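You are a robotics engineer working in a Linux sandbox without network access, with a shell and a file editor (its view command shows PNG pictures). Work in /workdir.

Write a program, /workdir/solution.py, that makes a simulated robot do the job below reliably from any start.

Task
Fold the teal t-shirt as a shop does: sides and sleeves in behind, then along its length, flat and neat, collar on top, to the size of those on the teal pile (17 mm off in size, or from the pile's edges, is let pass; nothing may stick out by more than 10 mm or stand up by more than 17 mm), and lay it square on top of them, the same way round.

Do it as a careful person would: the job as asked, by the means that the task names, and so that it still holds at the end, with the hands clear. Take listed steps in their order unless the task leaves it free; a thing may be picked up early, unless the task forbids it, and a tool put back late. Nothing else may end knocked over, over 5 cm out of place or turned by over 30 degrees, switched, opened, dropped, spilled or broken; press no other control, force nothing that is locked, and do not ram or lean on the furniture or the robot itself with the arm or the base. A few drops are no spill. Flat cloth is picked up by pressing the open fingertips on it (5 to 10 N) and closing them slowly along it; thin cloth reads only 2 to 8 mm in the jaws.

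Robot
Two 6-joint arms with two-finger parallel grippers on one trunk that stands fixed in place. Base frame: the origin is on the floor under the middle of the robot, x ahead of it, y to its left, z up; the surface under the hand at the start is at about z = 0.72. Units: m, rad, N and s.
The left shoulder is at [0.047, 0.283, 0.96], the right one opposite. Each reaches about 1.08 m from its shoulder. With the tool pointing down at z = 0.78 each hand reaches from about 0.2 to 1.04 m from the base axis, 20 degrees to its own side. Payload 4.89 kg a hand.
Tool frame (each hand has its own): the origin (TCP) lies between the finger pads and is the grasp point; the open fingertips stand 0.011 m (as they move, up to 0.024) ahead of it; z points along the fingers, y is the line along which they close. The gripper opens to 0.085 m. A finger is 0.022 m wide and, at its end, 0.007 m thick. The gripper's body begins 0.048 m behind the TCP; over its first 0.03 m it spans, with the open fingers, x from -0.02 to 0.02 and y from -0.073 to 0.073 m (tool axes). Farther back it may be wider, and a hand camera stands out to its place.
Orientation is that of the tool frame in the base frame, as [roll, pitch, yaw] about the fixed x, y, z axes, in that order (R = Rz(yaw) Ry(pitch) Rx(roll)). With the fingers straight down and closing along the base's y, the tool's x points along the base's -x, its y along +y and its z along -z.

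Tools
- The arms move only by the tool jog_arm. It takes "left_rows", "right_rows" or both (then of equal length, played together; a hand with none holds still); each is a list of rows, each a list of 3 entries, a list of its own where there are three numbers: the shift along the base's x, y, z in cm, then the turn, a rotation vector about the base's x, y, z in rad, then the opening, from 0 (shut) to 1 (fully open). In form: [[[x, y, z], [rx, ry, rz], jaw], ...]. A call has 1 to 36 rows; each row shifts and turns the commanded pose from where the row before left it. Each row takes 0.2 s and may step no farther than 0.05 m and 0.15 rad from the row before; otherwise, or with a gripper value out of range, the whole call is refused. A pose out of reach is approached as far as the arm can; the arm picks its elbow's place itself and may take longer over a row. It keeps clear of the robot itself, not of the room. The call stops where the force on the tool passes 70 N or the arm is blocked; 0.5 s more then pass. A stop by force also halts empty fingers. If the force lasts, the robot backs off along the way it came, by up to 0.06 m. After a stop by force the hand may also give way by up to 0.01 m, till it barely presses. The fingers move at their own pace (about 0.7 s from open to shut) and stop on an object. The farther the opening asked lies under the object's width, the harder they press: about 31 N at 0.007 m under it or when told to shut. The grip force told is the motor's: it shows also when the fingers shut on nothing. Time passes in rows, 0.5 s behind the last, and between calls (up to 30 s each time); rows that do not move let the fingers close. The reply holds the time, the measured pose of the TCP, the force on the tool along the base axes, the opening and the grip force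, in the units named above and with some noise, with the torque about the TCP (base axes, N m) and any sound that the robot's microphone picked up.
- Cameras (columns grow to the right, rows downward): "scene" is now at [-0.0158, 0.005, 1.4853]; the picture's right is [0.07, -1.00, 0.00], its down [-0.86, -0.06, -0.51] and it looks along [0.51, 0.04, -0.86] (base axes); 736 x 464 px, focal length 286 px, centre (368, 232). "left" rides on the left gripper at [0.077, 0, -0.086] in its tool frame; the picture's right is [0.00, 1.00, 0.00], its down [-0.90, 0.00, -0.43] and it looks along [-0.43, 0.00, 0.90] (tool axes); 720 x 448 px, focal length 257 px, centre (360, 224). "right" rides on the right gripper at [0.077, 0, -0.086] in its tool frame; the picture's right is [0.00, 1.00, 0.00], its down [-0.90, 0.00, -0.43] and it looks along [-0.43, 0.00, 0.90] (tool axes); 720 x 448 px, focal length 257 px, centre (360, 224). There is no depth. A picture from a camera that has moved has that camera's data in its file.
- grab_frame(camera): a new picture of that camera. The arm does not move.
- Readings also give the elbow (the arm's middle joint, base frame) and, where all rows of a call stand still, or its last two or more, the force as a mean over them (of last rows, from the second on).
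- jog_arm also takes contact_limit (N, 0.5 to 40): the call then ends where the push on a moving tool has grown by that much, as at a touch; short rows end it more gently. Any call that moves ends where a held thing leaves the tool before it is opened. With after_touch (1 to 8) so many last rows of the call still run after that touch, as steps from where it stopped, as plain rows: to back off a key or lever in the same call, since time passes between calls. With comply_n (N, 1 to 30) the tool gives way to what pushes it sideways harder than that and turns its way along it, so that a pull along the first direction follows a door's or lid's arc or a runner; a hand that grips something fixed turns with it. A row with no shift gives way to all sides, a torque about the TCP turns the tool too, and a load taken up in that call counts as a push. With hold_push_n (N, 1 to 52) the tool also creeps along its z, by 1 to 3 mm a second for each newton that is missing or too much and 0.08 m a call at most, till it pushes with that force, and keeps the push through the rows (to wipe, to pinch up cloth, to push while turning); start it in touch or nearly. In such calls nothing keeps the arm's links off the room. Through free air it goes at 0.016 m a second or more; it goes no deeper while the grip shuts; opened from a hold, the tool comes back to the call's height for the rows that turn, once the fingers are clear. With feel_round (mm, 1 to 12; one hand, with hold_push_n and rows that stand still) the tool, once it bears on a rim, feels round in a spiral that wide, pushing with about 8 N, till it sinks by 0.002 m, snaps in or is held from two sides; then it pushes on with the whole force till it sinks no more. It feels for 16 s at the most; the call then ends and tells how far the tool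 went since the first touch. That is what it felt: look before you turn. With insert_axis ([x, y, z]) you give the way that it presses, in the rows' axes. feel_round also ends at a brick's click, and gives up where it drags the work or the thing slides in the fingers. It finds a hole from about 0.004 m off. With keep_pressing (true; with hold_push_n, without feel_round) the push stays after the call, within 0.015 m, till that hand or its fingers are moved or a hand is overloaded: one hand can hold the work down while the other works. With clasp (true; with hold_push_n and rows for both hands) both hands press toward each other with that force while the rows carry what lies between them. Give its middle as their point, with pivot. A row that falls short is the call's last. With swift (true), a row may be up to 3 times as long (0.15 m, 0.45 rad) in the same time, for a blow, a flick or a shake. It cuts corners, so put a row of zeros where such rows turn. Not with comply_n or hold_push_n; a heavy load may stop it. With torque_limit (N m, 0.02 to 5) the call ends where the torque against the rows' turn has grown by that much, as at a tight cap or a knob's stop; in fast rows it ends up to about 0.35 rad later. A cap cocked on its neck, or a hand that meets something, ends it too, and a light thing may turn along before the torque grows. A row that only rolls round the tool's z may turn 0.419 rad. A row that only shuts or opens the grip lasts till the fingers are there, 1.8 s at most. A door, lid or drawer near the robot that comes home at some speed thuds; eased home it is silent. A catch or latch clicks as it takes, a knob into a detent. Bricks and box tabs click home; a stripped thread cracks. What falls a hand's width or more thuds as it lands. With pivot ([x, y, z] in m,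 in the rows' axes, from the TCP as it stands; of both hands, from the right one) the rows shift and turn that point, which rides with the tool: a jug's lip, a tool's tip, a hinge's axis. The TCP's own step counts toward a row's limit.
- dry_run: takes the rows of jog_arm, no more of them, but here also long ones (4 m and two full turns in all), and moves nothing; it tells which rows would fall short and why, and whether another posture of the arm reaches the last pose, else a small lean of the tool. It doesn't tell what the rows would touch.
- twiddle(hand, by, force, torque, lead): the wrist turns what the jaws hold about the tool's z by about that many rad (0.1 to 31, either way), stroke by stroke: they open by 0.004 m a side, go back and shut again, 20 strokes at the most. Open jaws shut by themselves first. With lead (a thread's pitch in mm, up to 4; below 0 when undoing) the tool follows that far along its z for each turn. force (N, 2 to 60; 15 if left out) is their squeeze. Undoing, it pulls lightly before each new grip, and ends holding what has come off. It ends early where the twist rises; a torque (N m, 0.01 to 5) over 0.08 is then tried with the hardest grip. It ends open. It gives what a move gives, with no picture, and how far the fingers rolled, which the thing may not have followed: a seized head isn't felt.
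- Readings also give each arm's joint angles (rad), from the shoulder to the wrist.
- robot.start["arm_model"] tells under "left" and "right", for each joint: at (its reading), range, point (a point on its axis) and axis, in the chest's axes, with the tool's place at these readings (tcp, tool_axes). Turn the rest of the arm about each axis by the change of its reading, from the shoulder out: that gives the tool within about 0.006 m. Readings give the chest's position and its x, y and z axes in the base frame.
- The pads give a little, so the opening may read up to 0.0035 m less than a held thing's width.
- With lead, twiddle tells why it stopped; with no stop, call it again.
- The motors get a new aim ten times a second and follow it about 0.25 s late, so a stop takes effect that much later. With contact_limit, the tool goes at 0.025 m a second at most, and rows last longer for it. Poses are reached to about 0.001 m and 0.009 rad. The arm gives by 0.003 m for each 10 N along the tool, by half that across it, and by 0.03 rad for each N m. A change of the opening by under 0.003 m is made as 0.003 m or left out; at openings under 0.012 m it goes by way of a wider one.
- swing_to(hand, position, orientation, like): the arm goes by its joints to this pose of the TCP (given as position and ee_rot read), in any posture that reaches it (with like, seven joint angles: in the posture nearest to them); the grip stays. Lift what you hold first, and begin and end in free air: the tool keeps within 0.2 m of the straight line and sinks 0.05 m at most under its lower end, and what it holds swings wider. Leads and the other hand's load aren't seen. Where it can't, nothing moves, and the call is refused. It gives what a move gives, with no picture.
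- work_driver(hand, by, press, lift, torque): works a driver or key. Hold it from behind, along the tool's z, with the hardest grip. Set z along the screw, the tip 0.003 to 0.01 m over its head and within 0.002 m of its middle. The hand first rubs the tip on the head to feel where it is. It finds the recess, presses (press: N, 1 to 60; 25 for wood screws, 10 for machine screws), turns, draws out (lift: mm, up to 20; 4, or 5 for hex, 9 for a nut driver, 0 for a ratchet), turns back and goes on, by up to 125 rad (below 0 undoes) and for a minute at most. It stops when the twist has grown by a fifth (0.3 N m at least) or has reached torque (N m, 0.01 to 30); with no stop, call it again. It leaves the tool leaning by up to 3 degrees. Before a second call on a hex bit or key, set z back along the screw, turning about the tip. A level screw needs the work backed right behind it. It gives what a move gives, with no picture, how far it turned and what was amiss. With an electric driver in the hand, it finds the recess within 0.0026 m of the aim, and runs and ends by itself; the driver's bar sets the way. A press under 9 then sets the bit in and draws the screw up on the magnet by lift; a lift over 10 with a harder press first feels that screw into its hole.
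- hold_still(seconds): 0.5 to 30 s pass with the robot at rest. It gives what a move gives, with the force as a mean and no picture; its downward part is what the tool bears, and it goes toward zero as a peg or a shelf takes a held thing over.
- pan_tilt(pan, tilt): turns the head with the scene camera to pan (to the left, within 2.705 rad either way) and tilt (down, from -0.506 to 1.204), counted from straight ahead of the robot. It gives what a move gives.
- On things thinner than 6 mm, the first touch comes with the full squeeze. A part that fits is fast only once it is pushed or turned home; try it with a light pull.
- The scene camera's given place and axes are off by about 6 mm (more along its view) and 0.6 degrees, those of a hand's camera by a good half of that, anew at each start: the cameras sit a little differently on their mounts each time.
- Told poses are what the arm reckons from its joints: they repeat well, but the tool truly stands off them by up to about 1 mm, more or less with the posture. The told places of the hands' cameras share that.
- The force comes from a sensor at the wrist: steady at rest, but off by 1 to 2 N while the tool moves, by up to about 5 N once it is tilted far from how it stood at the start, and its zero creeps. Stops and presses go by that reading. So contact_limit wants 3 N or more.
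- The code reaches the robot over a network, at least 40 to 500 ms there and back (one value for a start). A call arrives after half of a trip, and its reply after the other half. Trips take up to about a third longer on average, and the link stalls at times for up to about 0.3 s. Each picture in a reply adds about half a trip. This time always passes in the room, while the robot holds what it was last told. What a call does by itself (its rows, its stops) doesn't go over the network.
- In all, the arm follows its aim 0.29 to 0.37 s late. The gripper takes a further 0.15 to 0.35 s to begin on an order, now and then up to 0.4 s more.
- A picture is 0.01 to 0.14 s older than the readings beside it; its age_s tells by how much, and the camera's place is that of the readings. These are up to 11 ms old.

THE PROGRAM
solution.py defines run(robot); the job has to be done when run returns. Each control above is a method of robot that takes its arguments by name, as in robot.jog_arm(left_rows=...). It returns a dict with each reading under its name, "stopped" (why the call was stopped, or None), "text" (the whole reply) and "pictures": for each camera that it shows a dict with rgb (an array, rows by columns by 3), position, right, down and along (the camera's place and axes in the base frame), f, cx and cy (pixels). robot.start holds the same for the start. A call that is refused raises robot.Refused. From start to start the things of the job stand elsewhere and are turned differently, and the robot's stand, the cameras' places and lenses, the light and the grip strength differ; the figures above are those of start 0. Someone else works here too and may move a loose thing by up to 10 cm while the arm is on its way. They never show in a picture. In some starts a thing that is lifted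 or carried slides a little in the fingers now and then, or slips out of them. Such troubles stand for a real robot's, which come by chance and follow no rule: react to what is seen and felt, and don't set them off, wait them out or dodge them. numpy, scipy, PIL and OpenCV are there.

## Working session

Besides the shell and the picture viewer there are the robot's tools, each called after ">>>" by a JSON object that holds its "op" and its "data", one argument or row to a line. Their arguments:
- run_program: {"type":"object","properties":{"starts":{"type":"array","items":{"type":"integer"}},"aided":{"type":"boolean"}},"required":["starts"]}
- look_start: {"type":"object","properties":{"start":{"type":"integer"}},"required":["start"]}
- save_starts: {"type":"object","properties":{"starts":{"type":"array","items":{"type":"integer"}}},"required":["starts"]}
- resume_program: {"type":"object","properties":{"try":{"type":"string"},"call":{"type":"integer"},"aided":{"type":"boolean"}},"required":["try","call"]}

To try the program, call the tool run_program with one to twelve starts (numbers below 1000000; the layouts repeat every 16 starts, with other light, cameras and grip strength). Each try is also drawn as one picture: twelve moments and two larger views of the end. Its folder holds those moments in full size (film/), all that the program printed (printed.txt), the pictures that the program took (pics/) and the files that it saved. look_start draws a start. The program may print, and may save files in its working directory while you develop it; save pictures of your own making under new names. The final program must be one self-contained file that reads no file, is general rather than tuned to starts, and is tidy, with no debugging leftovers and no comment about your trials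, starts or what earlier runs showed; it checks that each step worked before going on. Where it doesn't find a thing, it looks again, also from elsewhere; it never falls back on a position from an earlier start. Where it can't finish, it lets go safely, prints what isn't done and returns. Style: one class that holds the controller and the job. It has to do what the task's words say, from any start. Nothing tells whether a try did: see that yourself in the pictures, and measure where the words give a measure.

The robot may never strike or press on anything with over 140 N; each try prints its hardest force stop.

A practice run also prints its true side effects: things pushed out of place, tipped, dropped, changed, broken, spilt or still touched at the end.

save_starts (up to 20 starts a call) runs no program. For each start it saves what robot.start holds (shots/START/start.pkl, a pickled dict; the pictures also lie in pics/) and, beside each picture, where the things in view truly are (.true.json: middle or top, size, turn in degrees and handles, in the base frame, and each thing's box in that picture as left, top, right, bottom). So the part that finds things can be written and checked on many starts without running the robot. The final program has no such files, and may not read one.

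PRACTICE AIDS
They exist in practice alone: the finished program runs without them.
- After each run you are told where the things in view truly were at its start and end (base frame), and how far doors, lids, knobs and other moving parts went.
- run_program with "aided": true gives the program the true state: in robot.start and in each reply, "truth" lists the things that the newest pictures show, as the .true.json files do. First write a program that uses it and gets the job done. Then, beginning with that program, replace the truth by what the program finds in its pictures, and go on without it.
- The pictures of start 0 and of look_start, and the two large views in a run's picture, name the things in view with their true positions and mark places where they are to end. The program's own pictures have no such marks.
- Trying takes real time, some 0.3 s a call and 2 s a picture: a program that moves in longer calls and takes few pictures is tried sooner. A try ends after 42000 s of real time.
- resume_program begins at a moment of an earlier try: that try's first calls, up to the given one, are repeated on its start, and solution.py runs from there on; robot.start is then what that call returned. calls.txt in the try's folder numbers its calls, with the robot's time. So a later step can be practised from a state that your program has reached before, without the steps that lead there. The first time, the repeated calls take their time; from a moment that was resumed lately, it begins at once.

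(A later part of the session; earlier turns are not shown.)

>>> {"op": "run_program", "data": {
  "starts": [160013,160009,160005,160007,160010,160012,160015,160000,160001,160002,160003,160004]
}}

```text
start 160013: the program ran to its end; ended at 329 s after 135 calls; force stops 0; side effects: none; picture: runs/088_start160013/film.png
truly, at the start (base frame, m): teal t-shirt middle [0.436, 0.13, 0.722], its own corners (two of the hem, then the upper outer ends) [[0.215, -0.05, 0.722], [0.195, 0.283, 0.722], [0.536, 0.389, 0.723], [0.566, -0.115, 0.723]], the middle of its top edge [0.639, 0.142, 0.722], 100% lying open; folded teal t-shirt middle [0.404, -0.307, 0.751], turned -111.0 degrees; folded teal t-shirt middle [0.399, -0.311, 0.73], turned -114.0 degrees
truly, at the end (base frame, m): teal t-shirt middle [0.398, -0.304, 0.773], its own corners (two of the hem, then the upper outer ends) [[0.5, -0.319, 0.777], [0.489, -0.379, 0.773], [0.459, -0.271, 0.778], [0.418, -0.368, 0.775]], the middle of its top edge [0.496, -0.335, 0.767], 26% lying open; folded teal t-shirt middle [0.404, -0.308, 0.751], turned -111.0 degrees; folded teal t-shirt middle [0.399, -0.311, 0.73], turned -114.0 degrees
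The shirt lies folded on the pile.

start 160009: the program ran to its end; ended at 305 s after 149 calls; force stops 0; side effects: none; picture: runs/088_start160009/film.png
truly, at the start (base frame, m): teal t-shirt middle [0.434, -0.13, 0.722], its own corners (two of the hem, then the upper outer ends) [[0.24, -0.339, 0.722], [0.174, -0.012, 0.722], [0.497, 0.14, 0.723], [0.596, -0.354, 0.723]], the middle of its top edge [0.633, -0.09, 0.722], 100% lying open; folded teal t-shirt middle [0.36, -0.528, 0.751], turned -62.0 degrees; folded teal t-shirt middle [0.363, -0.539, 0.73], turned -65.0 degrees
truly, at the end (base frame, m): teal t-shirt middle [0.354, -0.535, 0.775], its own corners (two of the hem, then the upper outer ends) [[0.426, -0.48, 0.773], [0.448, -0.521, 0.769], [0.387, -0.463, 0.783], [0.409, -0.568, 0.774]], the middle of its top edge [0.452, -0.477, 0.763], 27% lying open; folded teal t-shirt middle [0.36, -0.528, 0.751], turned -62.0 degrees; folded teal t-shirt middle [0.363, -0.539, 0.73], turned -65.0 degrees
The shirt lies folded on the pile.

start 160005: the program ran to its end; ended at 312 s after 130 calls; force stops 0; side effects: none; picture: runs/088_start160005/film.png
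truly, at the start (base frame, m): teal t-shirt middle [0.422, 0.018, 0.722], its own corners (two of the hem, then the upper outer ends) [[0.193, -0.151, 0.722], [0.189, 0.182, 0.722], [0.534, 0.272, 0.723], [0.54, -0.233, 0.723]], the middle of its top edge [0.625, 0.02, 0.722], 100% lying open; folded teal t-shirt middle [0.5, -0.449, 0.751], turned -85.0 degrees; folded teal t-shirt middle [0.502, -0.455, 0.73], turned -88.0 degrees
truly, at the end (base frame, m): teal t-shirt middle [0.487, -0.449, 0.773], its own corners (two of the hem, then the upper outer ends) [[0.583, -0.407, 0.766], [0.588, -0.473, 0.766], [0.528, -0.394, 0.782], [0.549, -0.487, 0.772]], the middle of its top edge [0.599, -0.443, 0.763], 27% lying open; folded teal t-shirt middle [0.5, -0.449, 0.751], turned -85.0 degrees; folded teal t-shirt middle [0.502, -0.455, 0.73], turned -88.0 degrees
The shirt lies folded on the pile.

start 160007: the program ran to its end; ended at 238 s after 105 calls; force stops 0; side effects: none; picture: runs/088_start160007/film.png
truly, at the start (base frame, m): teal t-shirt middle [0.477, 0.01, 0.722], its own corners (two of the hem, then the upper outer ends) [[0.238, -0.146, 0.722], [0.254, 0.187, 0.722], [0.604, 0.256, 0.723], [0.58, -0.248, 0.723]], the middle of its top edge [0.68, 0.0, 0.722], 100% lying open; folded teal t-shirt middle [0.462, -0.446, 0.751], turned -97.0 degrees; folded teal t-shirt middle [0.46, -0.46, 0.73], turned -99.0 degrees
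truly, at the end (base frame, m): teal t-shirt middle [0.458, -0.443, 0.773], its own corners (two of the hem, then the upper outer ends) [[0.56, -0.426, 0.767], [0.554, -0.495, 0.766], [0.509, -0.393, 0.776], [0.493, -0.502, 0.773]], the middle of its top edge [0.57, -0.46, 0.763], 27% lying open; folded teal t-shirt middle [0.462, -0.446, 0.751], turned -97.0 degrees; folded teal t-shirt middle [0.46, -0.46, 0.73], turned -99.0 degrees
The shirt lies folded on the pile.

start 160010: the program ran to its end; ended at 293 s after 127 calls; force stops 0; side effects: none; picture: runs/088_start160010/film.png
truly, at the start (base frame, m): teal t-shirt middle [0.502, -0.118, 0.722], its own corners (two of the hem, then the upper outer ends) [[0.235, -0.218, 0.722], [0.322, 0.104, 0.722], [0.679, 0.096, 0.723], [0.547, -0.391, 0.723]], the middle of its top edge [0.698, -0.171, 0.722], 100% lying open; folded teal t-shirt middle [0.427, -0.501, 0.751], turned -97.0 degrees; folded teal t-shirt middle [0.425, -0.516, 0.73], turned -100.0 degrees
truly, at the end (base frame, m): teal t-shirt middle [0.421, -0.502, 0.773], its own corners (two of the hem, then the upper outer ends) [[0.518, -0.497, 0.775], [0.525, -0.549, 0.768], [0.473, -0.46, 0.779], [0.454, -0.551, 0.771]], the middle of its top edge [0.53, -0.517, 0.766], 28% lying open; folded teal t-shirt middle [0.427, -0.501, 0.751], turned -97.0 degrees; folded teal t-shirt middle [0.425, -0.516, 0.73], turned -100.0 degrees
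The shirt lies folded on the pile.

start 160012: the program ran to its end; ended at 215 s after 100 calls; force stops 0; side effects: none; picture: runs/088_start160012/film.png
truly, at the start (base frame, m): teal t-shirt middle [0.484, -0.049, 0.722], its own corners (two of the hem, then the upper outer ends) [[0.231, -0.181, 0.722], [0.279, 0.149, 0.722], [0.634, 0.184, 0.723], [0.562, -0.315, 0.723]], the middle of its top edge [0.685, -0.078, 0.722], 100% lying open; folded teal t-shirt middle [0.459, -0.457, 0.751], turned -119.0 degrees; folded teal t-shirt middle [0.452, -0.459, 0.73], turned -122.0 degrees
truly, at the end (base frame, m): teal t-shirt middle [0.452, -0.452, 0.774], its own corners (two of the hem, then the upper outer ends) [[0.551, -0.481, 0.774], [0.522, -0.536, 0.772], [0.51, -0.415, 0.775], [0.46, -0.518, 0.774]], the middle of its top edge [0.55, -0.509, 0.766], 27% lying open; folded teal t-shirt middle [0.459, -0.457, 0.751], turned -119.0 degrees; folded teal t-shirt middle [0.452, -0.459, 0.73], turned -122.0 degrees
The shirt lies folded on the pile.

start 160015: the program ran to its end; ended at 261 s after 130 calls; force stops 0; side effects: none; picture: runs/088_start160015/film.png
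truly, at the start (base frame, m): teal t-shirt middle [0.446, -0.1, 0.722], its own corners (two of the hem, then the upper outer ends) [[0.171, -0.177, 0.722], [0.286, 0.136, 0.722], [0.64, 0.097, 0.723], [0.467, -0.376, 0.723]], the middle of its top edge [0.636, -0.17, 0.722], 100% lying open; folded teal t-shirt middle [0.466, -0.547, 0.751], turned -113.0 degrees; folded teal t-shirt middle [0.46, -0.549, 0.73], turned -116.0 degrees
truly, at the end (base frame, m): teal t-shirt middle [0.454, -0.537, 0.775], its own corners (two of the hem, then the upper outer ends) [[0.533, -0.545, 0.766], [0.519, -0.595, 0.766], [0.524, -0.526, 0.779], [0.469, -0.602, 0.774]], the middle of its top edge [0.564, -0.591, 0.763], 29% lying open; folded teal t-shirt middle [0.466, -0.546, 0.751], turned -113.0 degrees; folded teal t-shirt middle [0.46, -0.549, 0.73], turned -116.0 degrees
The shirt lies folded on the pile.

start 160000: the program ran to its end; ended at 222 s after 102 calls; force stops 0; side effects: none; picture: runs/088_start160000/film.png
truly, at the start (base frame, m): teal t-shirt middle [0.498, -0.064, 0.722], its own corners (two of the hem, then the upper outer ends) [[0.261, -0.223, 0.722], [0.273, 0.11, 0.722], [0.622, 0.184, 0.723], [0.604, -0.321, 0.723]], the middle of its top edge [0.701, -0.071, 0.722], 100% lying open; folded teal t-shirt middle [0.375, -0.444, 0.751], turned -118.0 degrees; folded teal t-shirt middle [0.368, -0.446, 0.73], turned -121.0 degrees
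truly, at the end (base frame, m): teal t-shirt middle [0.368, -0.441, 0.774], its own corners (two of the hem, then the upper outer ends) [[0.45, -0.467, 0.783], [0.442, -0.52, 0.768], [0.432, -0.419, 0.775], [0.379, -0.51, 0.774]], the middle of its top edge [0.466, -0.496, 0.764], 28% lying open; folded teal t-shirt middle [0.375, -0.444, 0.751], turned -118.0 degrees; folded teal t-shirt middle [0.368, -0.446, 0.73], turned -121.0 degrees
The shirt lies folded on the pile.

start 160001: the program ran to its end; ended at 243 s after 122 calls; force stops 0; side effects: none; picture: runs/088_start160001/film.png
truly, at the start (base frame, m): teal t-shirt middle [0.454, 0.044, 0.722], its own corners (two of the hem, then the upper outer ends) [[0.225, -0.126, 0.722], [0.22, 0.206, 0.722], [0.564, 0.298, 0.723], [0.573, -0.206, 0.723]], the middle of its top edge [0.657, 0.048, 0.722], 100% lying open; folded teal t-shirt middle [0.43, -0.378, 0.751], turned -118.0 degrees; folded teal t-shirt middle [0.423, -0.38, 0.73], turned -120.0 degrees
truly, at the end (base frame, m): teal t-shirt middle [0.432, -0.378, 0.774], its own corners (two of the hem, then the upper outer ends) [[0.535, -0.392, 0.768], [0.504, -0.456, 0.771], [0.499, -0.359, 0.783], [0.449, -0.44, 0.772]], the middle of its top edge [0.532, -0.427, 0.762], 27% lying open; folded teal t-shirt middle [0.43, -0.378, 0.751], turned -118.0 degrees; folded teal t-shirt middle [0.423, -0.38, 0.73], turned -120.0 degrees
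The shirt lies folded on the pile.

start 160002: the program ran to its end; ended at 261 s after 124 calls; force stops 0; side effects: none; picture: runs/088_start160002/film.png
truly, at the start (base frame, m): teal t-shirt middle [0.482, 0.011, 0.722], its own corners (two of the hem, then the upper outer ends) [[0.275, -0.186, 0.722], [0.23, 0.144, 0.722], [0.562, 0.276, 0.723], [0.63, -0.224, 0.723]], the middle of its top edge [0.683, 0.038, 0.722], 100% lying open; folded teal t-shirt middle [0.337, -0.272, 0.751], turned -88.0 degrees; folded teal t-shirt middle [0.336, -0.28, 0.73], turned -91.0 degrees
truly, at the end (base frame, m): teal t-shirt middle [0.324, -0.274, 0.774], its own corners (two of the hem, then the upper outer ends) [[0.416, -0.241, 0.766], [0.421, -0.299, 0.767], [0.371, -0.222, 0.781], [0.356, -0.332, 0.776]], the middle of its top edge [0.439, -0.276, 0.763], 27% lying open; folded teal t-shirt middle [0.337, -0.272, 0.751], turned -88.0 degrees; folded teal t-shirt middle [0.336, -0.28, 0.73], turned -91.0 degrees
The shirt lies folded on the pile.

start 160003: the program ran to its end; ended at 261 s after 100 calls; force stops 0; side effects: none; picture: runs/088_start160003/film.png
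truly, at the start (base frame, m): teal t-shirt middle [0.504, 0.003, 0.722], its own corners (two of the hem, then the upper outer ends) [[0.255, -0.136, 0.722], [0.293, 0.195, 0.722], [0.647, 0.241, 0.723], [0.589, -0.261, 0.723]], the middle of its top edge [0.706, -0.02, 0.722], 100% lying open; folded teal t-shirt middle [0.527, -0.438, 0.751], turned -114.0 degrees; folded teal t-shirt middle [0.521, -0.44, 0.73], turned -117.0 degrees
truly, at the end (base frame, m): teal t-shirt middle [0.519, -0.433, 0.774], its own corners (two of the hem, then the upper outer ends) [[0.617, -0.449, 0.776], [0.596, -0.503, 0.773], [0.575, -0.405, 0.775], [0.545, -0.49, 0.776]], the middle of its top edge [0.619, -0.484, 0.765], 28% lying open; folded teal t-shirt middle [0.527, -0.438, 0.751], turned -114.0 degrees; folded teal t-shirt middle [0.521, -0.44, 0.73], turned -117.0 degrees
The shirt lies folded on the pile.

start 160004: the program ran to its end; ended at 280 s after 124 calls; force stops 0; side effects: none; picture: runs/088_start160004/film.png
truly, at the start (base frame, m): teal t-shirt middle [0.452, 0.02, 0.722], its own corners (two of the hem, then the upper outer ends) [[0.241, -0.173, 0.722], [0.203, 0.158, 0.722], [0.537, 0.284, 0.723], [0.596, -0.218, 0.723]], the middle of its top edge [0.653, 0.043, 0.722], 100% lying open; folded teal t-shirt middle [0.375, -0.397, 0.751], turned -87.0 degrees; folded teal t-shirt middle [0.375, -0.404, 0.73], turned -90.0 degrees
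truly, at the end (base frame, m): teal t-shirt middle [0.37, -0.396, 0.774], its own corners (two of the hem, then the upper outer ends) [[0.462, -0.352, 0.772], [0.468, -0.423, 0.767], [0.41, -0.337, 0.777], [0.428, -0.443, 0.776]], the middle of its top edge [0.486, -0.397, 0.763], 27% lying open; folded teal t-shirt middle [0.375, -0.397, 0.751], turned -87.0 degrees; folded teal t-shirt middle [0.375, -0.404, 0.73], turned -90.0 degrees
The shirt lies folded on the pile.
```

```bash
cd /workdir/dev; python3 tv4.py 088 4 0.001
```

```text
088_start160000 beyond the pile: far -2 left +0 near +1 right +7  size off -1 x +7
088_start160001 beyond the pile: far +6 left +6 near -8 right +1  size off -2 x +8
088_start160002 beyond the pile: far -3 left -5 near +4 right +6  size off +0 x +2
088_start160003 beyond the pile: far -1 left +5 near +1 right +4  size off -1 x +9
088_start160004 beyond the pile: far +2 left +3 near -2 right +4  size off -1 x +7
088_start160005 beyond the pile: far -6 left +6 near +7 right +4  size off +1 x +10
088_start160007 beyond the pile: far +3 left +3 near -4 right +6  size off -1 x +9
088_start160009 beyond the pile: far +2 left -8 near -1 right +7  size off +1 x -1
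088_start160010 beyond the pile: far +2 left -3 near -2 right +12  size off +1 x +10
088_start160012 beyond the pile: far -2 left -1 near -1 right -2  size off -4 x -3
088_start160013 beyond the pile: far +4 left +2 near -3 right -2  size off +1 x -0
088_start160015 beyond the pile: far +3 left +1 near +9 right +3  size off +12 x +4
```

View /workdir/pics/t.png

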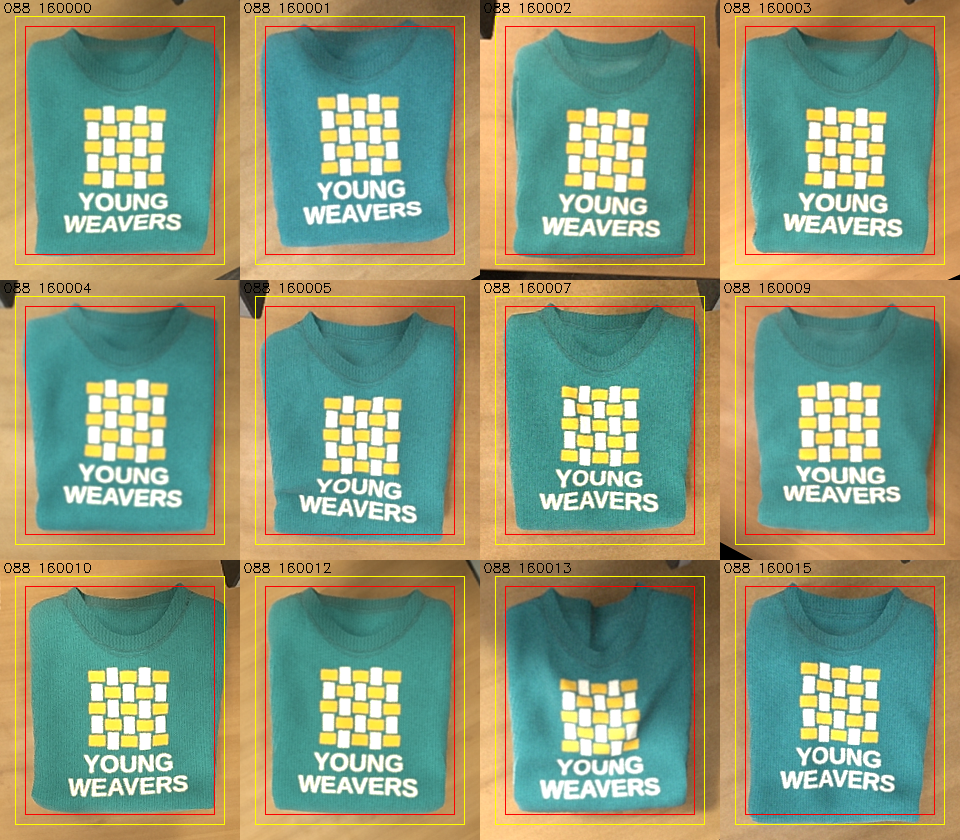

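View /workdir/runs/088_start160013/film.png

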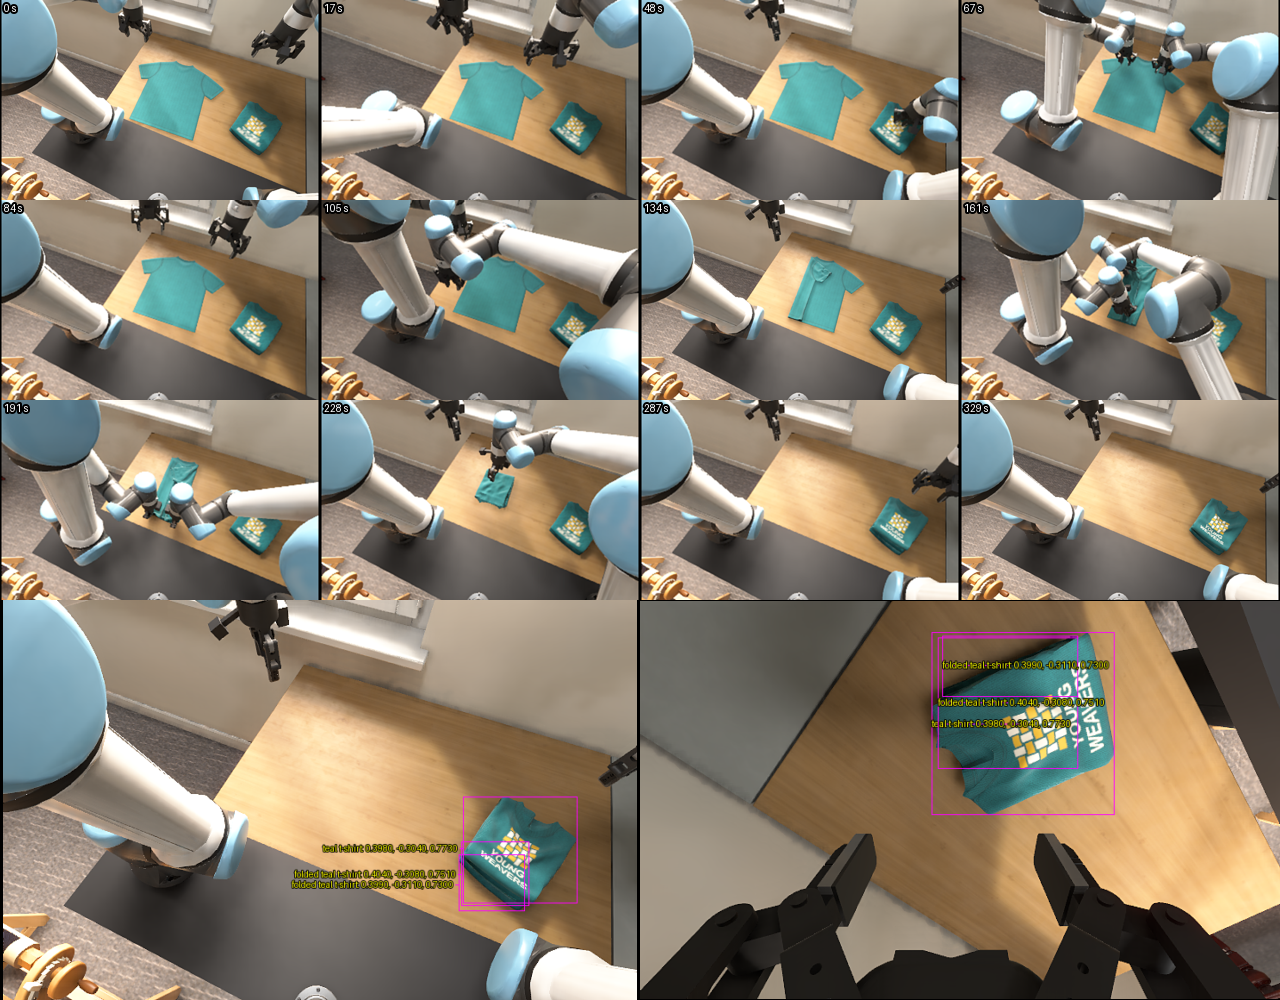

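```bash
cd /workdir; cat dev/top.py; tail -45 runs/088_start160013/calls.txt | cut -c1-170; ls runs/088_start160013/pics | tail -20; echo; tail -25 runs/088_start160010/calls.txt | cut -c1-170
```

```text
def run(robot):
    print("top", [t.get("top_z") for t in robot.grab_frame(camera="scene")["truth"] if "shirt" in t["name"]])
91 206.7 s jog_arm
92 210.6 s jog_arm
93 211.0 s grab_frame
94 215.4 s jog_arm
95 215.9 s grab_frame
96 219.2 s jog_arm
97 226.4 s jog_arm
98 228.1 s jog_arm
99 232.2 s jog_arm
100 232.7 s grab_frame
101 236.6 s jog_arm
102 237.0 s grab_frame
103 240.8 s jog_arm
104 241.2 s grab_frame
105 245.0 s jog_arm
106 252.5 s jog_arm
107 252.8 s grab_frame
108 253.3 s grab_frame
109 256.2 s jog_arm
110 261.2 s jog_arm
111 264.7 s jog_arm
112 269.1 s jog_arm
113 269.5 s grab_frame
114 270.0 s grab_frame
115 275.2 s jog_arm
116 280.1 s jog_arm
117 283.9 s jog_arm
118 286.7 s jog_arm
119 287.1 s grab_frame
120 290.9 s jog_arm
121 294.4 s jog_arm
122 296.1 s jog_arm
123 299.6 s jog_arm
124 299.9 s grab_frame
125 303.8 s jog_arm
126 307.2 s jog_arm
127 308.9 s jog_arm
128 312.4 s jog_arm
129 312.7 s grab_frame
130 316.6 s jog_arm
131 320.1 s jog_arm
132 321.8 s jog_arm
133 325.2 s jog_arm
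134 325.6 s grab_frame
135 328.4 s jog_arm
128_right.json
128_right.png
131_right.json
131_right.png
134_left.json
134_left.png
135_right.json
135_right.png
141_left.json
141_left.png
142_right.json
142_right.png
149_right.json
149_right.png
154_right.json
154_right.png
160_right.json
160_right.png
166_right.json
166_right.png

103 228.5 s jog_arm
104 228.9 s grab_frame
105 232.4 s jog_arm
106 232.8 s grab_frame
107 235.7 s jog_arm
108 241.5 s jog_arm
109 241.8 s grab_frame
110 242.3 s grab_frame
111 245.1 s jog_arm
112 250.2 s jog_arm
113 253.6 s jog_arm
114 258.0 s jog_arm
115 258.4 s grab_frame
116 258.9 s grab_frame
117 264.2 s jog_arm
118 269.0 s jog_arm
119 273.6 s jog_arm
120 276.4 s jog_arm
121 276.7 s grab_frame
122 280.9 s jog_arm
123 284.4 s jog_arm
124 285.9 s jog_arm
125 289.7 s jog_arm
126 290.1 s grab_frame
127 292.9 s jog_arm
```

```bash
cd /workdir; sed -n 275,500p solution.py
```

```text
        self.move({**self.rest_poses(), hand: above}, {"rows": 2})
        for each in HANDS:
            self.adopt_reading(each, OPEN)
        return self.picture(hand)

    def looks_about(self):
        """Pictures of the table, taken as they are asked for: from the turning head, then from the hands."""
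        self.rest()
        yield self.picture("scene")
        for pan in (0.5, -0.5, 0.0):
            self.robot.pan_tilt(pan=pan, tilt=1.0)
            yield self.picture("scene")
        for hand in HANDS:
            yield self.look_down(np.array([0.45, 0.2 * SIDE[hand]]), -SIDE[hand] * np.pi / 2, 0.42, hand)

    def camera(self, picture, error=None):
        """Place and axes of the camera that took a picture, corrected for how it sits on its mount."""
        error = self.mount_error[picture["camera"]] if error is None else error
        frame = np.array([picture["right"], picture["down"], picture["along"]]).T
        return picture["position"] + frame @ error[:3], frame @ Rotation.from_rotvec(error[3:]).as_matrix()

    def on_plane(self, picture, pixels, z, error=None):
        place, frame = self.camera(picture, error)
        rays = np.c_[(pixels - (picture["cx"], picture["cy"])) / picture["f"], np.ones(len(pixels))] @ frame.T
        return (place + rays * (z - place[2]) / np.minimum(rays[:, 2:], -1e-3))[:, :2]

    def project(self, picture, points, z):
        place, frame = self.camera(picture)
        seen = (np.insert(points, 2, z, axis=-1) - place) @ frame
        return picture["f"] * seen[..., :2] / np.maximum(seen[..., 2:], 1e-3) + (picture["cx"], picture["cy"]) - 0.5

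    def colours(self, picture):
        """A picture's colours without its camera's cast; what is burnt out stays so."""
        rgb, gain = picture["rgb"], self.colour_gain[picture["camera"]]
        return np.where(rgb > self.BURNT, rgb, np.minimum(rgb * gain, 255)).astype(np.float32)

    def learn_cast(self, picture):
        """Learns a camera's colour cast from the open shirt, so that grey doesn't pass for teal or for wood."""
        cells, teal = self.top_view(picture)
        cloth = cells[teal > 0][outline_distance(cells[teal > 0], self.shirt_outline()) < -0.02]
        if len(cloth) > 1000:
            pixels = self.project(picture, cloth[None], self.table).astype(np.float32)
            colour = np.median(cv2.remap(picture["rgb"], pixels, None, cv2.INTER_NEAREST)[0], 0) + 0.5
            self.colour_gain[picture["camera"]] = np.clip(self.TEAL * colour[1] / colour, 0.65, 1.6)

    @staticmethod
    def teal_mask(image):
        r, g, b = np.moveaxis(cv2.GaussianBlur(image, (0, 0), 0.8), 2, 0)
        mask = (g - r > 0.12 * (g + r) + 3) & (np.abs(b - g) < 0.6 * (g - r) + 2)
        mask = cv2.morphologyEx(mask.astype(np.uint8), cv2.MORPH_OPEN, np.ones((3, 3), np.uint8))
        return ndimage.binary_fill_holes(mask).astype(np.uint8)

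    def top_view(self, picture):
        """A grid of places on the table, and which of them the picture shows teal."""
        cells = np.moveaxis(np.mgrid[-0.1:1.1:self.GRID, -0.9:0.9:self.GRID], 0, -1)
        pixels = self.project(picture, cells, self.table).astype(np.float32)
        teal = cv2.remap(self.teal_mask(self.colours(picture)), pixels, None, cv2.INTER_NEAREST)
        return cells, teal * (cells[..., 0] > self.MOUNT_EDGE)

    def edge_pixels(self, picture):
        """For each teal patch, the sub-pixel points where it borders on the wooden top, which is paler in the sun."""
        image = self.colours(picture)
        mask = self.teal_mask(image)
        steps = np.linspace(-3, 3, 25)
        patches = []
        for contour in cv2.findContours(mask, cv2.RETR_EXTERNAL, cv2.CHAIN_APPROX_NONE)[0]:
            if len(contour) < 80:
                continue
            line = ndimage.gaussian_filter1d(contour[:, 0].astype(float), 1.5, axis=0, mode="wrap")
            tangent = np.roll(line, -2, 0) - np.roll(line, 2, 0)
            normal = np.c_[-tangent[:, 1], tangent[:, 0]] / (np.linalg.norm(tangent, axis=1)[:, None] + 1e-9)
            across = (line[:, None] + steps[None, :, None] * normal[:, None]).astype(np.float32)
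            r, g, b = np.moveaxis(cv2.remap(image, across[..., 0], across[..., 1], cv2.INTER_LINEAR), 2, 0)
            teal = (g + b) / 2 - r
            inside = np.clip((teal - teal[:, -1:]) / np.maximum(teal[:, :1] - teal[:, -1:], 1), 0, 1).mean(1)
            points = line + normal * (6.25 * (inside - 0.5) + 0.6)[:, None] + 0.5
            wood = r[:, -1] - b[:, -1] > np.where(r[:, -1] > self.BURNT, 25, 0.11 * (r[:, -1] + b[:, -1]) + 4)
            framed = ((points > 5) & (points < np.array(mask.shape[::-1]) - 5)).all(1)
            if (wood & framed).sum() > 20:
                patches.append(points[wood & framed])
        return patches

    def edges(self, pictures, z):
        """All edges of cloth in these pictures, taken to lie at one height."""
        patches = [self.on_plane(picture, pixels, z) for picture in pictures for pixels in self.edge_pixels(picture)]
        return np.vstack(patches + [np.zeros((0, 2))])

    def has_moved(self, outline, z, cameras):
        """Whether the outline that a thing had fits the edges that are seen now clearly better if it is shifted."""
        seen = cKDTree(self.edges([self.picture(camera) for camera in cameras], z))
        lengths = np.r_[0, np.cumsum(np.linalg.norm(np.diff(outline, axis=0), axis=1))]
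        points = np.column_stack([np.interp(np.linspace(0, lengths[-1], 100), lengths, values) for values in outline.T])
        shifts = np.mgrid[-0.108:0.11:0.006, -0.108:0.11:0.006].reshape(2, -1).T
        fits = np.exp(-(seen.query(points + shifts[:, None], distance_upper_bound=0.03)[0] / 0.01) ** 2).mean(1)
        return fits.max() > fits[np.linalg.norm(shifts, axis=1) < 0.01].max() + 0.08

    @staticmethod
    def register(points, reference, shift):
        """The shift and the turn about the origin that take the reference outline to the points."""
        tree = cKDTree(reference)
        fit = least_squares(lambda x: tree.query((points - x[:2]) @ axes(x[2]).T)[0], np.r_[shift, 0],
                            loss="soft_l1", f_scale=0.002, x_scale=(1, 1, 5))
        return fit.x[:2], fit.x[2]

    # ---- measuring the open shirt ----

    def at(self, along, across):
        """Base frame place of a point given in the shirt's own axes."""
        return self.origin + np.array([along, across]) @ axes(self.yaw)

    def on_shirt(self, points):
        """Base frame points in the shirt's own axes."""
        return (points - self.origin) @ axes(self.yaw).T

    @staticmethod
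    def outline(origin, yaw, cut, left_edge=np.inf):
        """The corners of a shirt; with left_edge, of one whose left side is folded in along that line."""
        return np.minimum(np.vstack([cut, cut[::-1] * (1, -1)]), (np.inf, left_edge)) @ axes(yaw) + origin

    def shirt_outline(self, left_edge=np.inf):
        return self.outline(self.origin, self.yaw, self.cut, left_edge)

    def spot_shirt(self, cuts, left_edge=np.inf):
        """Finds the shirt roughly, as the cut, place and turn that best match a top view."""
        half = round(0.36 / self.GRID)
        for picture in self.looks_about():
            cells, teal = self.top_view(picture)
            matches = []
            for cut, yaw in product(cuts, np.radians(np.arange(-60, 61, 3))):
                hem = -cut[self.NECK_POINT, 0] / 2 * heading(yaw)
                corners = np.rint(self.outline(hem, yaw, cut, left_edge)[:, ::-1] / self.GRID + half).astype(np.int32)
                shape = cv2.fillPoly(np.zeros((2 * half + 1,) * 2, np.float32), [corners], 1)
                pattern = (2 * shape - cv2.dilate(shape, np.ones((13, 13), np.uint8))) / shape.sum()
                _, score, _, (j, i) = cv2.minMaxLoc(cv2.matchTemplate(teal.astype(np.float32), pattern, cv2.TM_CCORR))
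                matches.append((score, cells[i + half, j + half] + hem, yaw, cut))
            score, *found = max(matches, key=lambda match: match[0])
            if score > 0.7:
                self.origin, self.yaw, self.cut = found
                return picture
        raise RuntimeError("no teal shirt that lies flat is to be seen")

    def measure_shirt(self):
        """Fits the shirt's outline, and with it the mounting errors of the hands' cameras, to views from all round.
        Gives the views, or None if the outline doesn't fit them."""
        middle = self.at(self.cut[self.NECK_POINT, 0] / 2, 0)
        views = []
        for ahead, aside, height, yaw in ((-0.03, 0.16, 0.35, 0.3), (0.04, 0.15, 0.31, 2.7), (0.0, 0.14, 0.19, 1.57)):
            self.move({hand: pose(middle + (ahead, aside * side), self.table + height, -yaw * side, OPEN)
                       for hand, side in SIDE.items()}, {"rows": 3})
            views += [self.picture(hand) for hand in HANDS]
        for view in views[:2]:
            self.learn_cast(view)
        z = self.table + self.CLOTH
        edges = [np.vstack(self.edge_pixels(view) + [np.zeros((0, 2))]) for view in views]
        edges = [edge[np.abs(outline_distance(self.on_plane(view, edge, z), self.shirt_outline())) < 0.04][::4]
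                 for view, edge in zip(views, edges)]
        spreads = np.r_[np.full(15, 0.005), np.tile(np.repeat([0.003, 0.006], 3), 2)]

        def unpack(x):
            return x[:2], x[2], self.cut + np.r_[0, x[3:18]].reshape(-1, 2), dict(zip(HANDS, x[18:].reshape(2, 6)))

        def misfit(x):
            origin, yaw, cut, errors = unpack(x)
            points = np.vstack([self.on_plane(view, edge, z, errors[view["camera"]])
                                for view, edge in zip(views, edges)])
            return np.r_[outline_distance(points, self.outline(origin, yaw, cut)) / 0.001, x[3:] / spreads]

        fit = least_squares(lambda x: misfit(np.r_[x, 0 * spreads]), np.r_[self.origin, self.yaw],
                            loss="soft_l1", f_scale=3, max_nfev=15)
        fit = least_squares(misfit, np.r_[fit.x, 0 * spreads], loss="soft_l1", f_scale=2, x_scale=0.01, max_nfev=12)
        fit = least_squares(misfit, fit.x, loss="cauchy", f_scale=2, x_scale=0.01, max_nfev=30)
        if sum(map(len, edges)) < 300 or np.median(np.abs(fit.fun)) > 1.2:
            return None
        self.origin, self.yaw, self.cut, errors = unpack(fit.x)
        self.mount_error.update(errors)
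        return views

    def measure_first_fold(self):
        """Finds the shirt again by its open side; gives how far the folded edge is off, at hem and sleeve."""
        self.spot_shirt([self.cut], self.pile.width / 2)
        picture = self.look_down(self.at(self.cut[self.NECK_POINT, 0] / 2, -0.03), self.yaw + np.pi / 2, 0.36)
        self.rest()
        points = self.edges([picture], self.table + self.CLOTH)
        near_outline = np.abs(outline_distance(points, self.shirt_outline(self.pile.width / 2))) < 0.04
        open_side = points[near_outline & (self.on_shirt(points)[:, 1] < 0.04)]
        if len(open_side) < 100:
            return None
        fit = least_squares(lambda x: outline_distance(open_side, self.outline(x[:2], x[2], self.cut)),
                            np.r_[self.origin, self.yaw], loss="soft_l1", f_scale=0.001)
        self.origin, self.yaw = fit.x[:2], fit.x[2]
        along, across = self.on_shirt(points[near_outline]).T
        folded = (across > 0.04) & (along > 0.03) & (along < self.cut[self.SHOULDER, 0] - 0.01)
        if np.median(np.abs(fit.fun)) > 0.002 or folded.sum() < 50:
            return None
        line = np.polyfit(along[folded], across[folded], 1)
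        return np.polyval(line, [0.045, self.cut[self.CUFF_HIGH, 0]]) - (self.pile.width / 2 - self.TUCK)

    # ---- measuring folded shirts ----

    @staticmethod
    def fit_box(points, towards=None):
        """The rectangle round an edge. Its collar is the end that points towards a yaw, or else the hollow one."""
        _, (a, b), degrees = cv2.minAreaRect(points.astype(np.float32))
        yaw, turn = np.radians(degrees) + (np.pi / 2 if b > a else 0), 0.0
        for _ in range(3):
            yaw += turn
            u, v = axes(yaw) @ points.T
            middle_u, middle_v = (u.min() + u.max()) / 2, (v.min() + v.max()) / 2
            flanks = [(np.abs(u - middle_u) < 0.36 * np.ptp(u)) & side for side in (v > middle_v, v < middle_v)]
            if min(flank.sum() for flank in flanks) < 10:
                return None
            left, right = (np.polyfit(u[flank] - middle_u, v[flank], 1) for flank in flanks)
            turn, middle_v = (left + right) / 2
        width = left[1] - right[1]
        if towards is None:
            spine = u[np.argsort(np.abs(v - middle_v))[:len(u) // 10]]
            reverse = u.max() - spine.max() < spine.min() - u.min()
        else:
            reverse = np.cos(yaw - towards) < 0
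        return Box(np.array([middle_u, middle_v]) @ axes(yaw), wrap(yaw + np.pi * reverse), np.ptp(u), width, points)

    def measure_box(self, near, z, height, towards=None, view_yaw=0.0, hidden=None):
        """Measures the folded cloth nearest to a point from straight above it, its edge taken to lie at height z.
        What lies within the outline `hidden` is left out. Gives None if no such cloth is seen."""
        for _ in range(3):
            picture = self.look_down(near, view_yaw, height)
```

```bash
cd /workdir; sed -n 500,720p solution.py
```

```text
            picture = self.look_down(near, view_yaw, height)
            if hidden is not None:
                corners = [np.rint(self.project(picture, hidden, self.table + self.CLOTH)).astype(np.int32)]
                wood = (130, 100, 60)
                painted = cv2.fillPoly(picture["rgb"].copy(), corners, wood)
                picture["rgb"] = cv2.polylines(painted, corners, True, wood, 3)
            boxes = []
            for pixels in self.edge_pixels(picture):
                points = self.on_plane(picture, pixels, z)
                hull = cv2.convexHull(points.astype(np.float32))[:, 0]
                boxes.append(self.fit_box(points[np.abs(outline_distance(points, hull)) < 0.022], towards))
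            boxes = [box for box in boxes if box and box.width > 0.1 and np.linalg.norm(box.centre - near) < 0.16]
            if not boxes:
                height = min(height + 0.06, 0.42)
                continue
            box = min(boxes, key=lambda box: np.linalg.norm(box.centre - near))
            if np.linalg.norm(box.centre - near) < 0.025:
                return box
            near = box.centre
        return None

    def measure_pile(self, near, hidden=None):
        z = self.table + 0.03 if self.pile_top is None else self.pile_top - 0.015
        pile = self.measure_box(near, z, 0.36, hidden=hidden)
        if pile:
            self.pile = pile
        return pile is not None

    def find_pile(self, views):
        """Measures the teal patch beside the open shirt, in reach of both hands, on which these views agree best.
        Where they show none, it looks about."""
        shoulders = [self.shoulder[hand][:2] for hand in HANDS]
        for pictures in chain([views], ([picture] for picture in self.looks_about())):
            (cells, *_), teals = zip(*map(self.top_view, pictures))
            votes = np.sum(teals, 0, dtype=float)
            places = cells[votes > 0]
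            votes[votes > 0] *= ((outline_distance(places, self.shirt_outline()) > 0.008)
                                 & (cdist(places, shoulders).max(1) < self.FARTHEST + self.HAND))
            votes = ndimage.gaussian_filter(votes, 0.07 / self.GRID, mode="constant")
            if votes.max() > 0.25 and self.measure_pile(cells.reshape(-1, 2)[votes.argmax()], self.shirt_outline()):
                return
        raise RuntimeError("no pile of teal shirts is to be seen")

    def measure_packet(self):
        """Finds the folded shirt on the table again, and checks that it has the size of those on the pile."""
        packet = self.measure_box(self.packet.centre, self.table + 0.008, 0.3, self.packet.yaw)
        if packet is None:
            return False
        self.packet = packet
        if max(abs(packet.length - self.pile.length), abs(packet.width - self.pile.width)) > 1.5 * self.LET_PASS:
            raise RuntimeError(f"the folded shirt measures {packet.length:.3f} by {packet.width:.3f} m")
        return True

    def measure_laid(self):
        """How far the laid shirt reaches beyond the pile, as [[far, left], [near, right]], and how it is turned on it.
        It is seen from so near that it hides the shirts under it."""
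        laid = self.measure_box(self.pile.centre, self.pile_top + 0.012, 0.23, self.pile.yaw)
        if laid is None:
            return None, None
        top, pile = (box.edge @ axes(self.pile.yaw).T for box in (laid, self.pile))
        beyond = np.array([top.max(0) - pile.max(0) - (self.COLLAR_POINTS, 0), pile.min(0) - top.min(0)])
        return beyond, wrap(laid.yaw - self.pile.yaw)

    # ---- handling cloth ----

    def holding(self):
        return all(self.reply[hand + "_finger_gap"] > 0.001 for hand in HANDS)

    def come_down(self, down, outline):
        """Brings the fingertips down on the cloth, unless a last look from above shows that it has been moved."""
        self.move(shifted(down, rise=0.17), {"rows": 2})
        if self.has_moved(outline, self.table + 0.008, [hand for hand in HANDS if hand in down]):
            self.rest()
            return False
        self.move(shifted(down, rise=0.03), shifted(down, rows=3))
        return True

    def pinch(self, grips, outline, gap, height, press=7, tilt=0.0, last_tilt=None):
        """Presses the open fingertips on the cloth and closes them along it, the inner finger staying in place.
        The wrists lean out over the edge by tilt, or at the end by last_tilt, so that a thick edge is bent up less.
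        Unless both hands have caught the cloth, they let go and draw back."""
        def at(outward, opening, lean, rise=0.0, rows=1):
            return dict({hand: pose(grip.point + outward * grip.out, self.table + height + rise, grip.yaw, opening,
                                    lean * grip.out) for hand, grip in grips.items()}, rows=rows)

        down = at(gap / 2, gap, tilt)
        if not self.come_down(down, outline):
            return False
        closing = [at(0.002, 0, tilt, rows=gap / 0.0068)]
        if last_tilt:
            closing = [at(0.009, 0.018, tilt, rows=(gap - 0.018) / 0.0068), {"rows": 2},
                       at(0.007, 0.018, last_tilt, 0.002), at(0.005, 0, last_tilt, 0.001, rows=3), {}]
        self.move({}, *closing, {}, hold_push_n=press)
        if self.holding():
            return True
        self.move(*self.comb_out(self.poses, {hand: grip.out for hand, grip in grips.items()}))
        self.rest()
        return False

    @staticmethod
    def comb_out(held, ways, gap=0.022):
        """Legs that open a little and draw the fingers off over the edge, which combs out the pinched pleat."""
        off = shifted(held, {hand: 0.035 * way for hand, way in ways.items()}, gap=gap)
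        return [shifted(held, rise=0.006, gap=gap), shifted(held, rise=0.007, gap=gap, rows=2),
                shifted(off, rise=0.012, rows=3), shifted(off, rise=0.07),
                {hand: pose(off[hand][:2], off[hand][2] + 0.14, off[hand][3], gap) for hand in ways}]

    def is_snagged(self, hand):
        """Whether cloth still hangs on a finger of a lifted, open hand. If so, the picture above the fingers changes
        sharply as they move; their shadows change it only softly."""
        views = []
        for gap in self.poses[hand][4] + np.array([0.028, 0]):
            self.robot.jog_arm(**{hand + "_rows": 2 * [[[0, 0, 0], [0, 0, 0], float(gap / OPEN)]]})
            picture = self.picture(hand)
            views.append(np.log(picture["rgb"][:int(picture["cy"]) + 15].mean(2) + 10))
        sharp, soft = (cv2.GaussianBlur(views[1] - views[0], (0, 0), blur) for blur in (2, 5))
        return np.mean(np.abs(sharp - soft) > 0.1) > 0.015

    def shake_off(self, hand):
        """Frees a hand from a snagged cuff by shaking it along the cuff's edge."""
        stroke, jaw = 6 * self.tcp(self.poses[hand])[1][:, 0], float(self.poses[hand][4] / OPEN)
        rows = [[(way * stroke).tolist(), [0, 0, 0], jaw] for way in 3 * (1, 0, -1, 0)]
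        for _ in range(self.TRIES):
            if not self.is_snagged(hand):
                return
            self.reply = self.robot.jog_arm(**{hand + "_rows": rows}, swift=True)
            self.adopt_reading(hand, self.poses[hand][4])

    def turn_over(self, grips, creases, across, heights, lean, begun=0.0, gap=0.022, cuff_hand=None):
        """Carries the held edge over the crease (a point of it for each hand), the cloth hanging straight under the
        hands, and lets it go at the given heights. The wrists lean, as far as the arms allow, so that the edge comes
        down flat. If it slips from a hand before it is over the crease, it is laid back and False is given."""
        reach = {hand: (grip.point - creases[hand]) @ across for hand, grip in grips.items()}
        ways = {hand: grip.out - 2 * (grip.out @ across) * across for hand, grip in grips.items()}
        ends = {hand: grip.point - 2 * reach[hand] * across + 0.035 * ways[hand] for hand, grip in grips.items()}
        leans = {hand: min(lean, self.lean_limit(hand, ends[hand], ways[hand]) - 0.06) for hand in grips}
        count = 2 * int(np.ceil(max(reach.values()) / 0.026))

        def leg(share, spare=0.0):
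            poses = {}
            for hand, grip in grips.items():
                skew = np.arcsin(grip.out[0] * across[1] - grip.out[1] * across[0])
                z = self.CLOTH + share * (heights[hand] - self.CLOTH) + 0.8 * reach[hand] * (1 - abs(2 * share - 1))
                poses[hand] = pose(grip.point - 2 * share * reach[hand] * across, self.table + z,
                                   grip.yaw + 2 * share * skew, 0, share * (leans[hand] + spare) * ways[hand])
            return poses

        shares = np.linspace(0, 1, count + 1)[max(1, int(begun * count)):]
        for _ in range(6):
            legs = [leg(share, spare=0.06) for share in shares]
            cramped = self.falling_short(legs + self.comb_out(legs[-1], ways, gap))
            if not cramped:
                break
            leans.update({hand: leans[hand] - 0.13 for hand in cramped})
        over = True
        if self.move(*map(leg, shares), until_lost=True):
            over = begun > 0 or (self.poses["left"][:2] - creases["left"]) @ across < -0.01
            self.move(dict(leg(1 if over else 0.03), rows=count / 2))
        *off, up = self.comb_out(self.poses, ways if over else {hand: grip.out for hand, grip in grips.items()}, gap)
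        self.move(*off)
        if cuff_hand:
            self.shake_off(cuff_hand)
        self.move(up)
        self.rest()
        return over

    def push(self, down, goal, settle=2, press=4):
        """Slides the cloth under the lightly pressed fingertips, and lifts them off."""
        self.move(shifted(down, rows=settle), goal, hold_push_n=press)
        self.move(shifted(goal, rise=0.12))

    def slide_shirt(self, spots, shift):
        """Slides the open shirt over the table; spots gives each hand's place on it and yaw."""
        down = {hand: pose(point, self.table + self.CLOTH, yaw, 0.04) for hand, (point, yaw) in spots.items()}
        if self.come_down(down, self.shirt_outline()):
            self.push(down, shifted(down, shift, rows=np.linalg.norm(shift) / 0.015))

    def has_room(self):
        """Whether the hands get at the open shirt's edges. If not, it is slid away from the robot or from the pile."""
        chest = self.cut[self.SHOULDER, 0] - 0.04
        ahead = heading(self.yaw)
        lack = (self.MOUNT_EDGE + 0.072 - min(self.at(0, across)[0] for across in (-0.07, 0.07))) / ahead[0]
        if lack > 0.005:
            spots = {hand: (self.at(chest, 0.11 * side), self.yaw) for hand, side in SIDE.items()}
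            self.slide_shirt(spots, lack * ahead)
            return False
        hem, low, high = self.cut[[self.HEM, self.CUFF_LOW, self.CUFF_HIGH]] * (1, -1)
        gripped = [self.at(*point) for point in (hem + (0.03, 0), hem + (0.07, 0), (low + high) / 2, high)]
        x, y = self.at(self.BITE / 2, -self.HEM_SPAN) - self.shoulder["right"][:2]
        lack = max(0.055 - cdist(gripped, self.pile.edge).min(),
                   np.sqrt(max((self.NEAREST + 0.045) ** 2 - x ** 2, 0)) - y)
        if lack > 0.008:
            spots = {"left": (self.at(chest - 0.035, 0.19), self.yaw),
                     "right": (self.at(0.06, 0.125), self.yaw + np.pi)}
            self.slide_shirt(spots, lack * heading(min(self.yaw, 0) + np.pi / 2))
            return False
        return True

    def fold_side(self, sleeve_hand, outline, sleeve_height, off=(0.0, 0.0)):
        """Folds in the side of that hand, which takes the cuff while the other takes the side at the hem.
        The crease is set off to the left by so much, at the hem and at the sleeve."""
        side = SIDE[sleeve_hand]
        hem_hand = "right" if sleeve_hand == "left" else "left"
        ahead, across = axes(self.yaw) * [[1], [side]]
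        low, high = self.cut[self.CUFF_LOW], self.cut[self.CUFF_HIGH]
        slant = np.arctan2(*(high - low)[::-1])
        out = across * np.cos(slant) - ahead * np.sin(slant)
        cuff = self.at(*(low + 0.7 * (high - low)) * (1, side))
        hem = self.at(0.045, side * self.cut[self.HEM, 1])
        hem = hem + ahead * max(self.MOUNT_EDGE + 0.058 - hem[0], 0) / ahead[0]
        grips = {hem_hand: Grip(hem - self.BITE * across, across, self.yaw + side * np.pi),
                 sleeve_hand: Grip(cuff - (self.BITE + 0.001) * out, out, self.yaw + side * slant)}
        if not self.pinch(grips, outline, self.BITE + 0.011, self.CLOTH):
            return False
        self.origin = self.origin + self.DRAWN * across
        grips = {hand: grip._replace(point=grip.point + self.DRAWN * across) for hand, grip in grips.items()}
        lines = side * (self.pile.width / 2 - self.TUCK - self.BULGE) + off
        creases = {hem_hand: self.at(0, lines[0]), sleeve_hand: self.at(0, lines[1])}
        heights = {hem_hand: 0.01, sleeve_hand: sleeve_height}
        return self.turn_over(grips, creases, across, heights, lean=0.7, cuff_hand=sleeve_hand)
```

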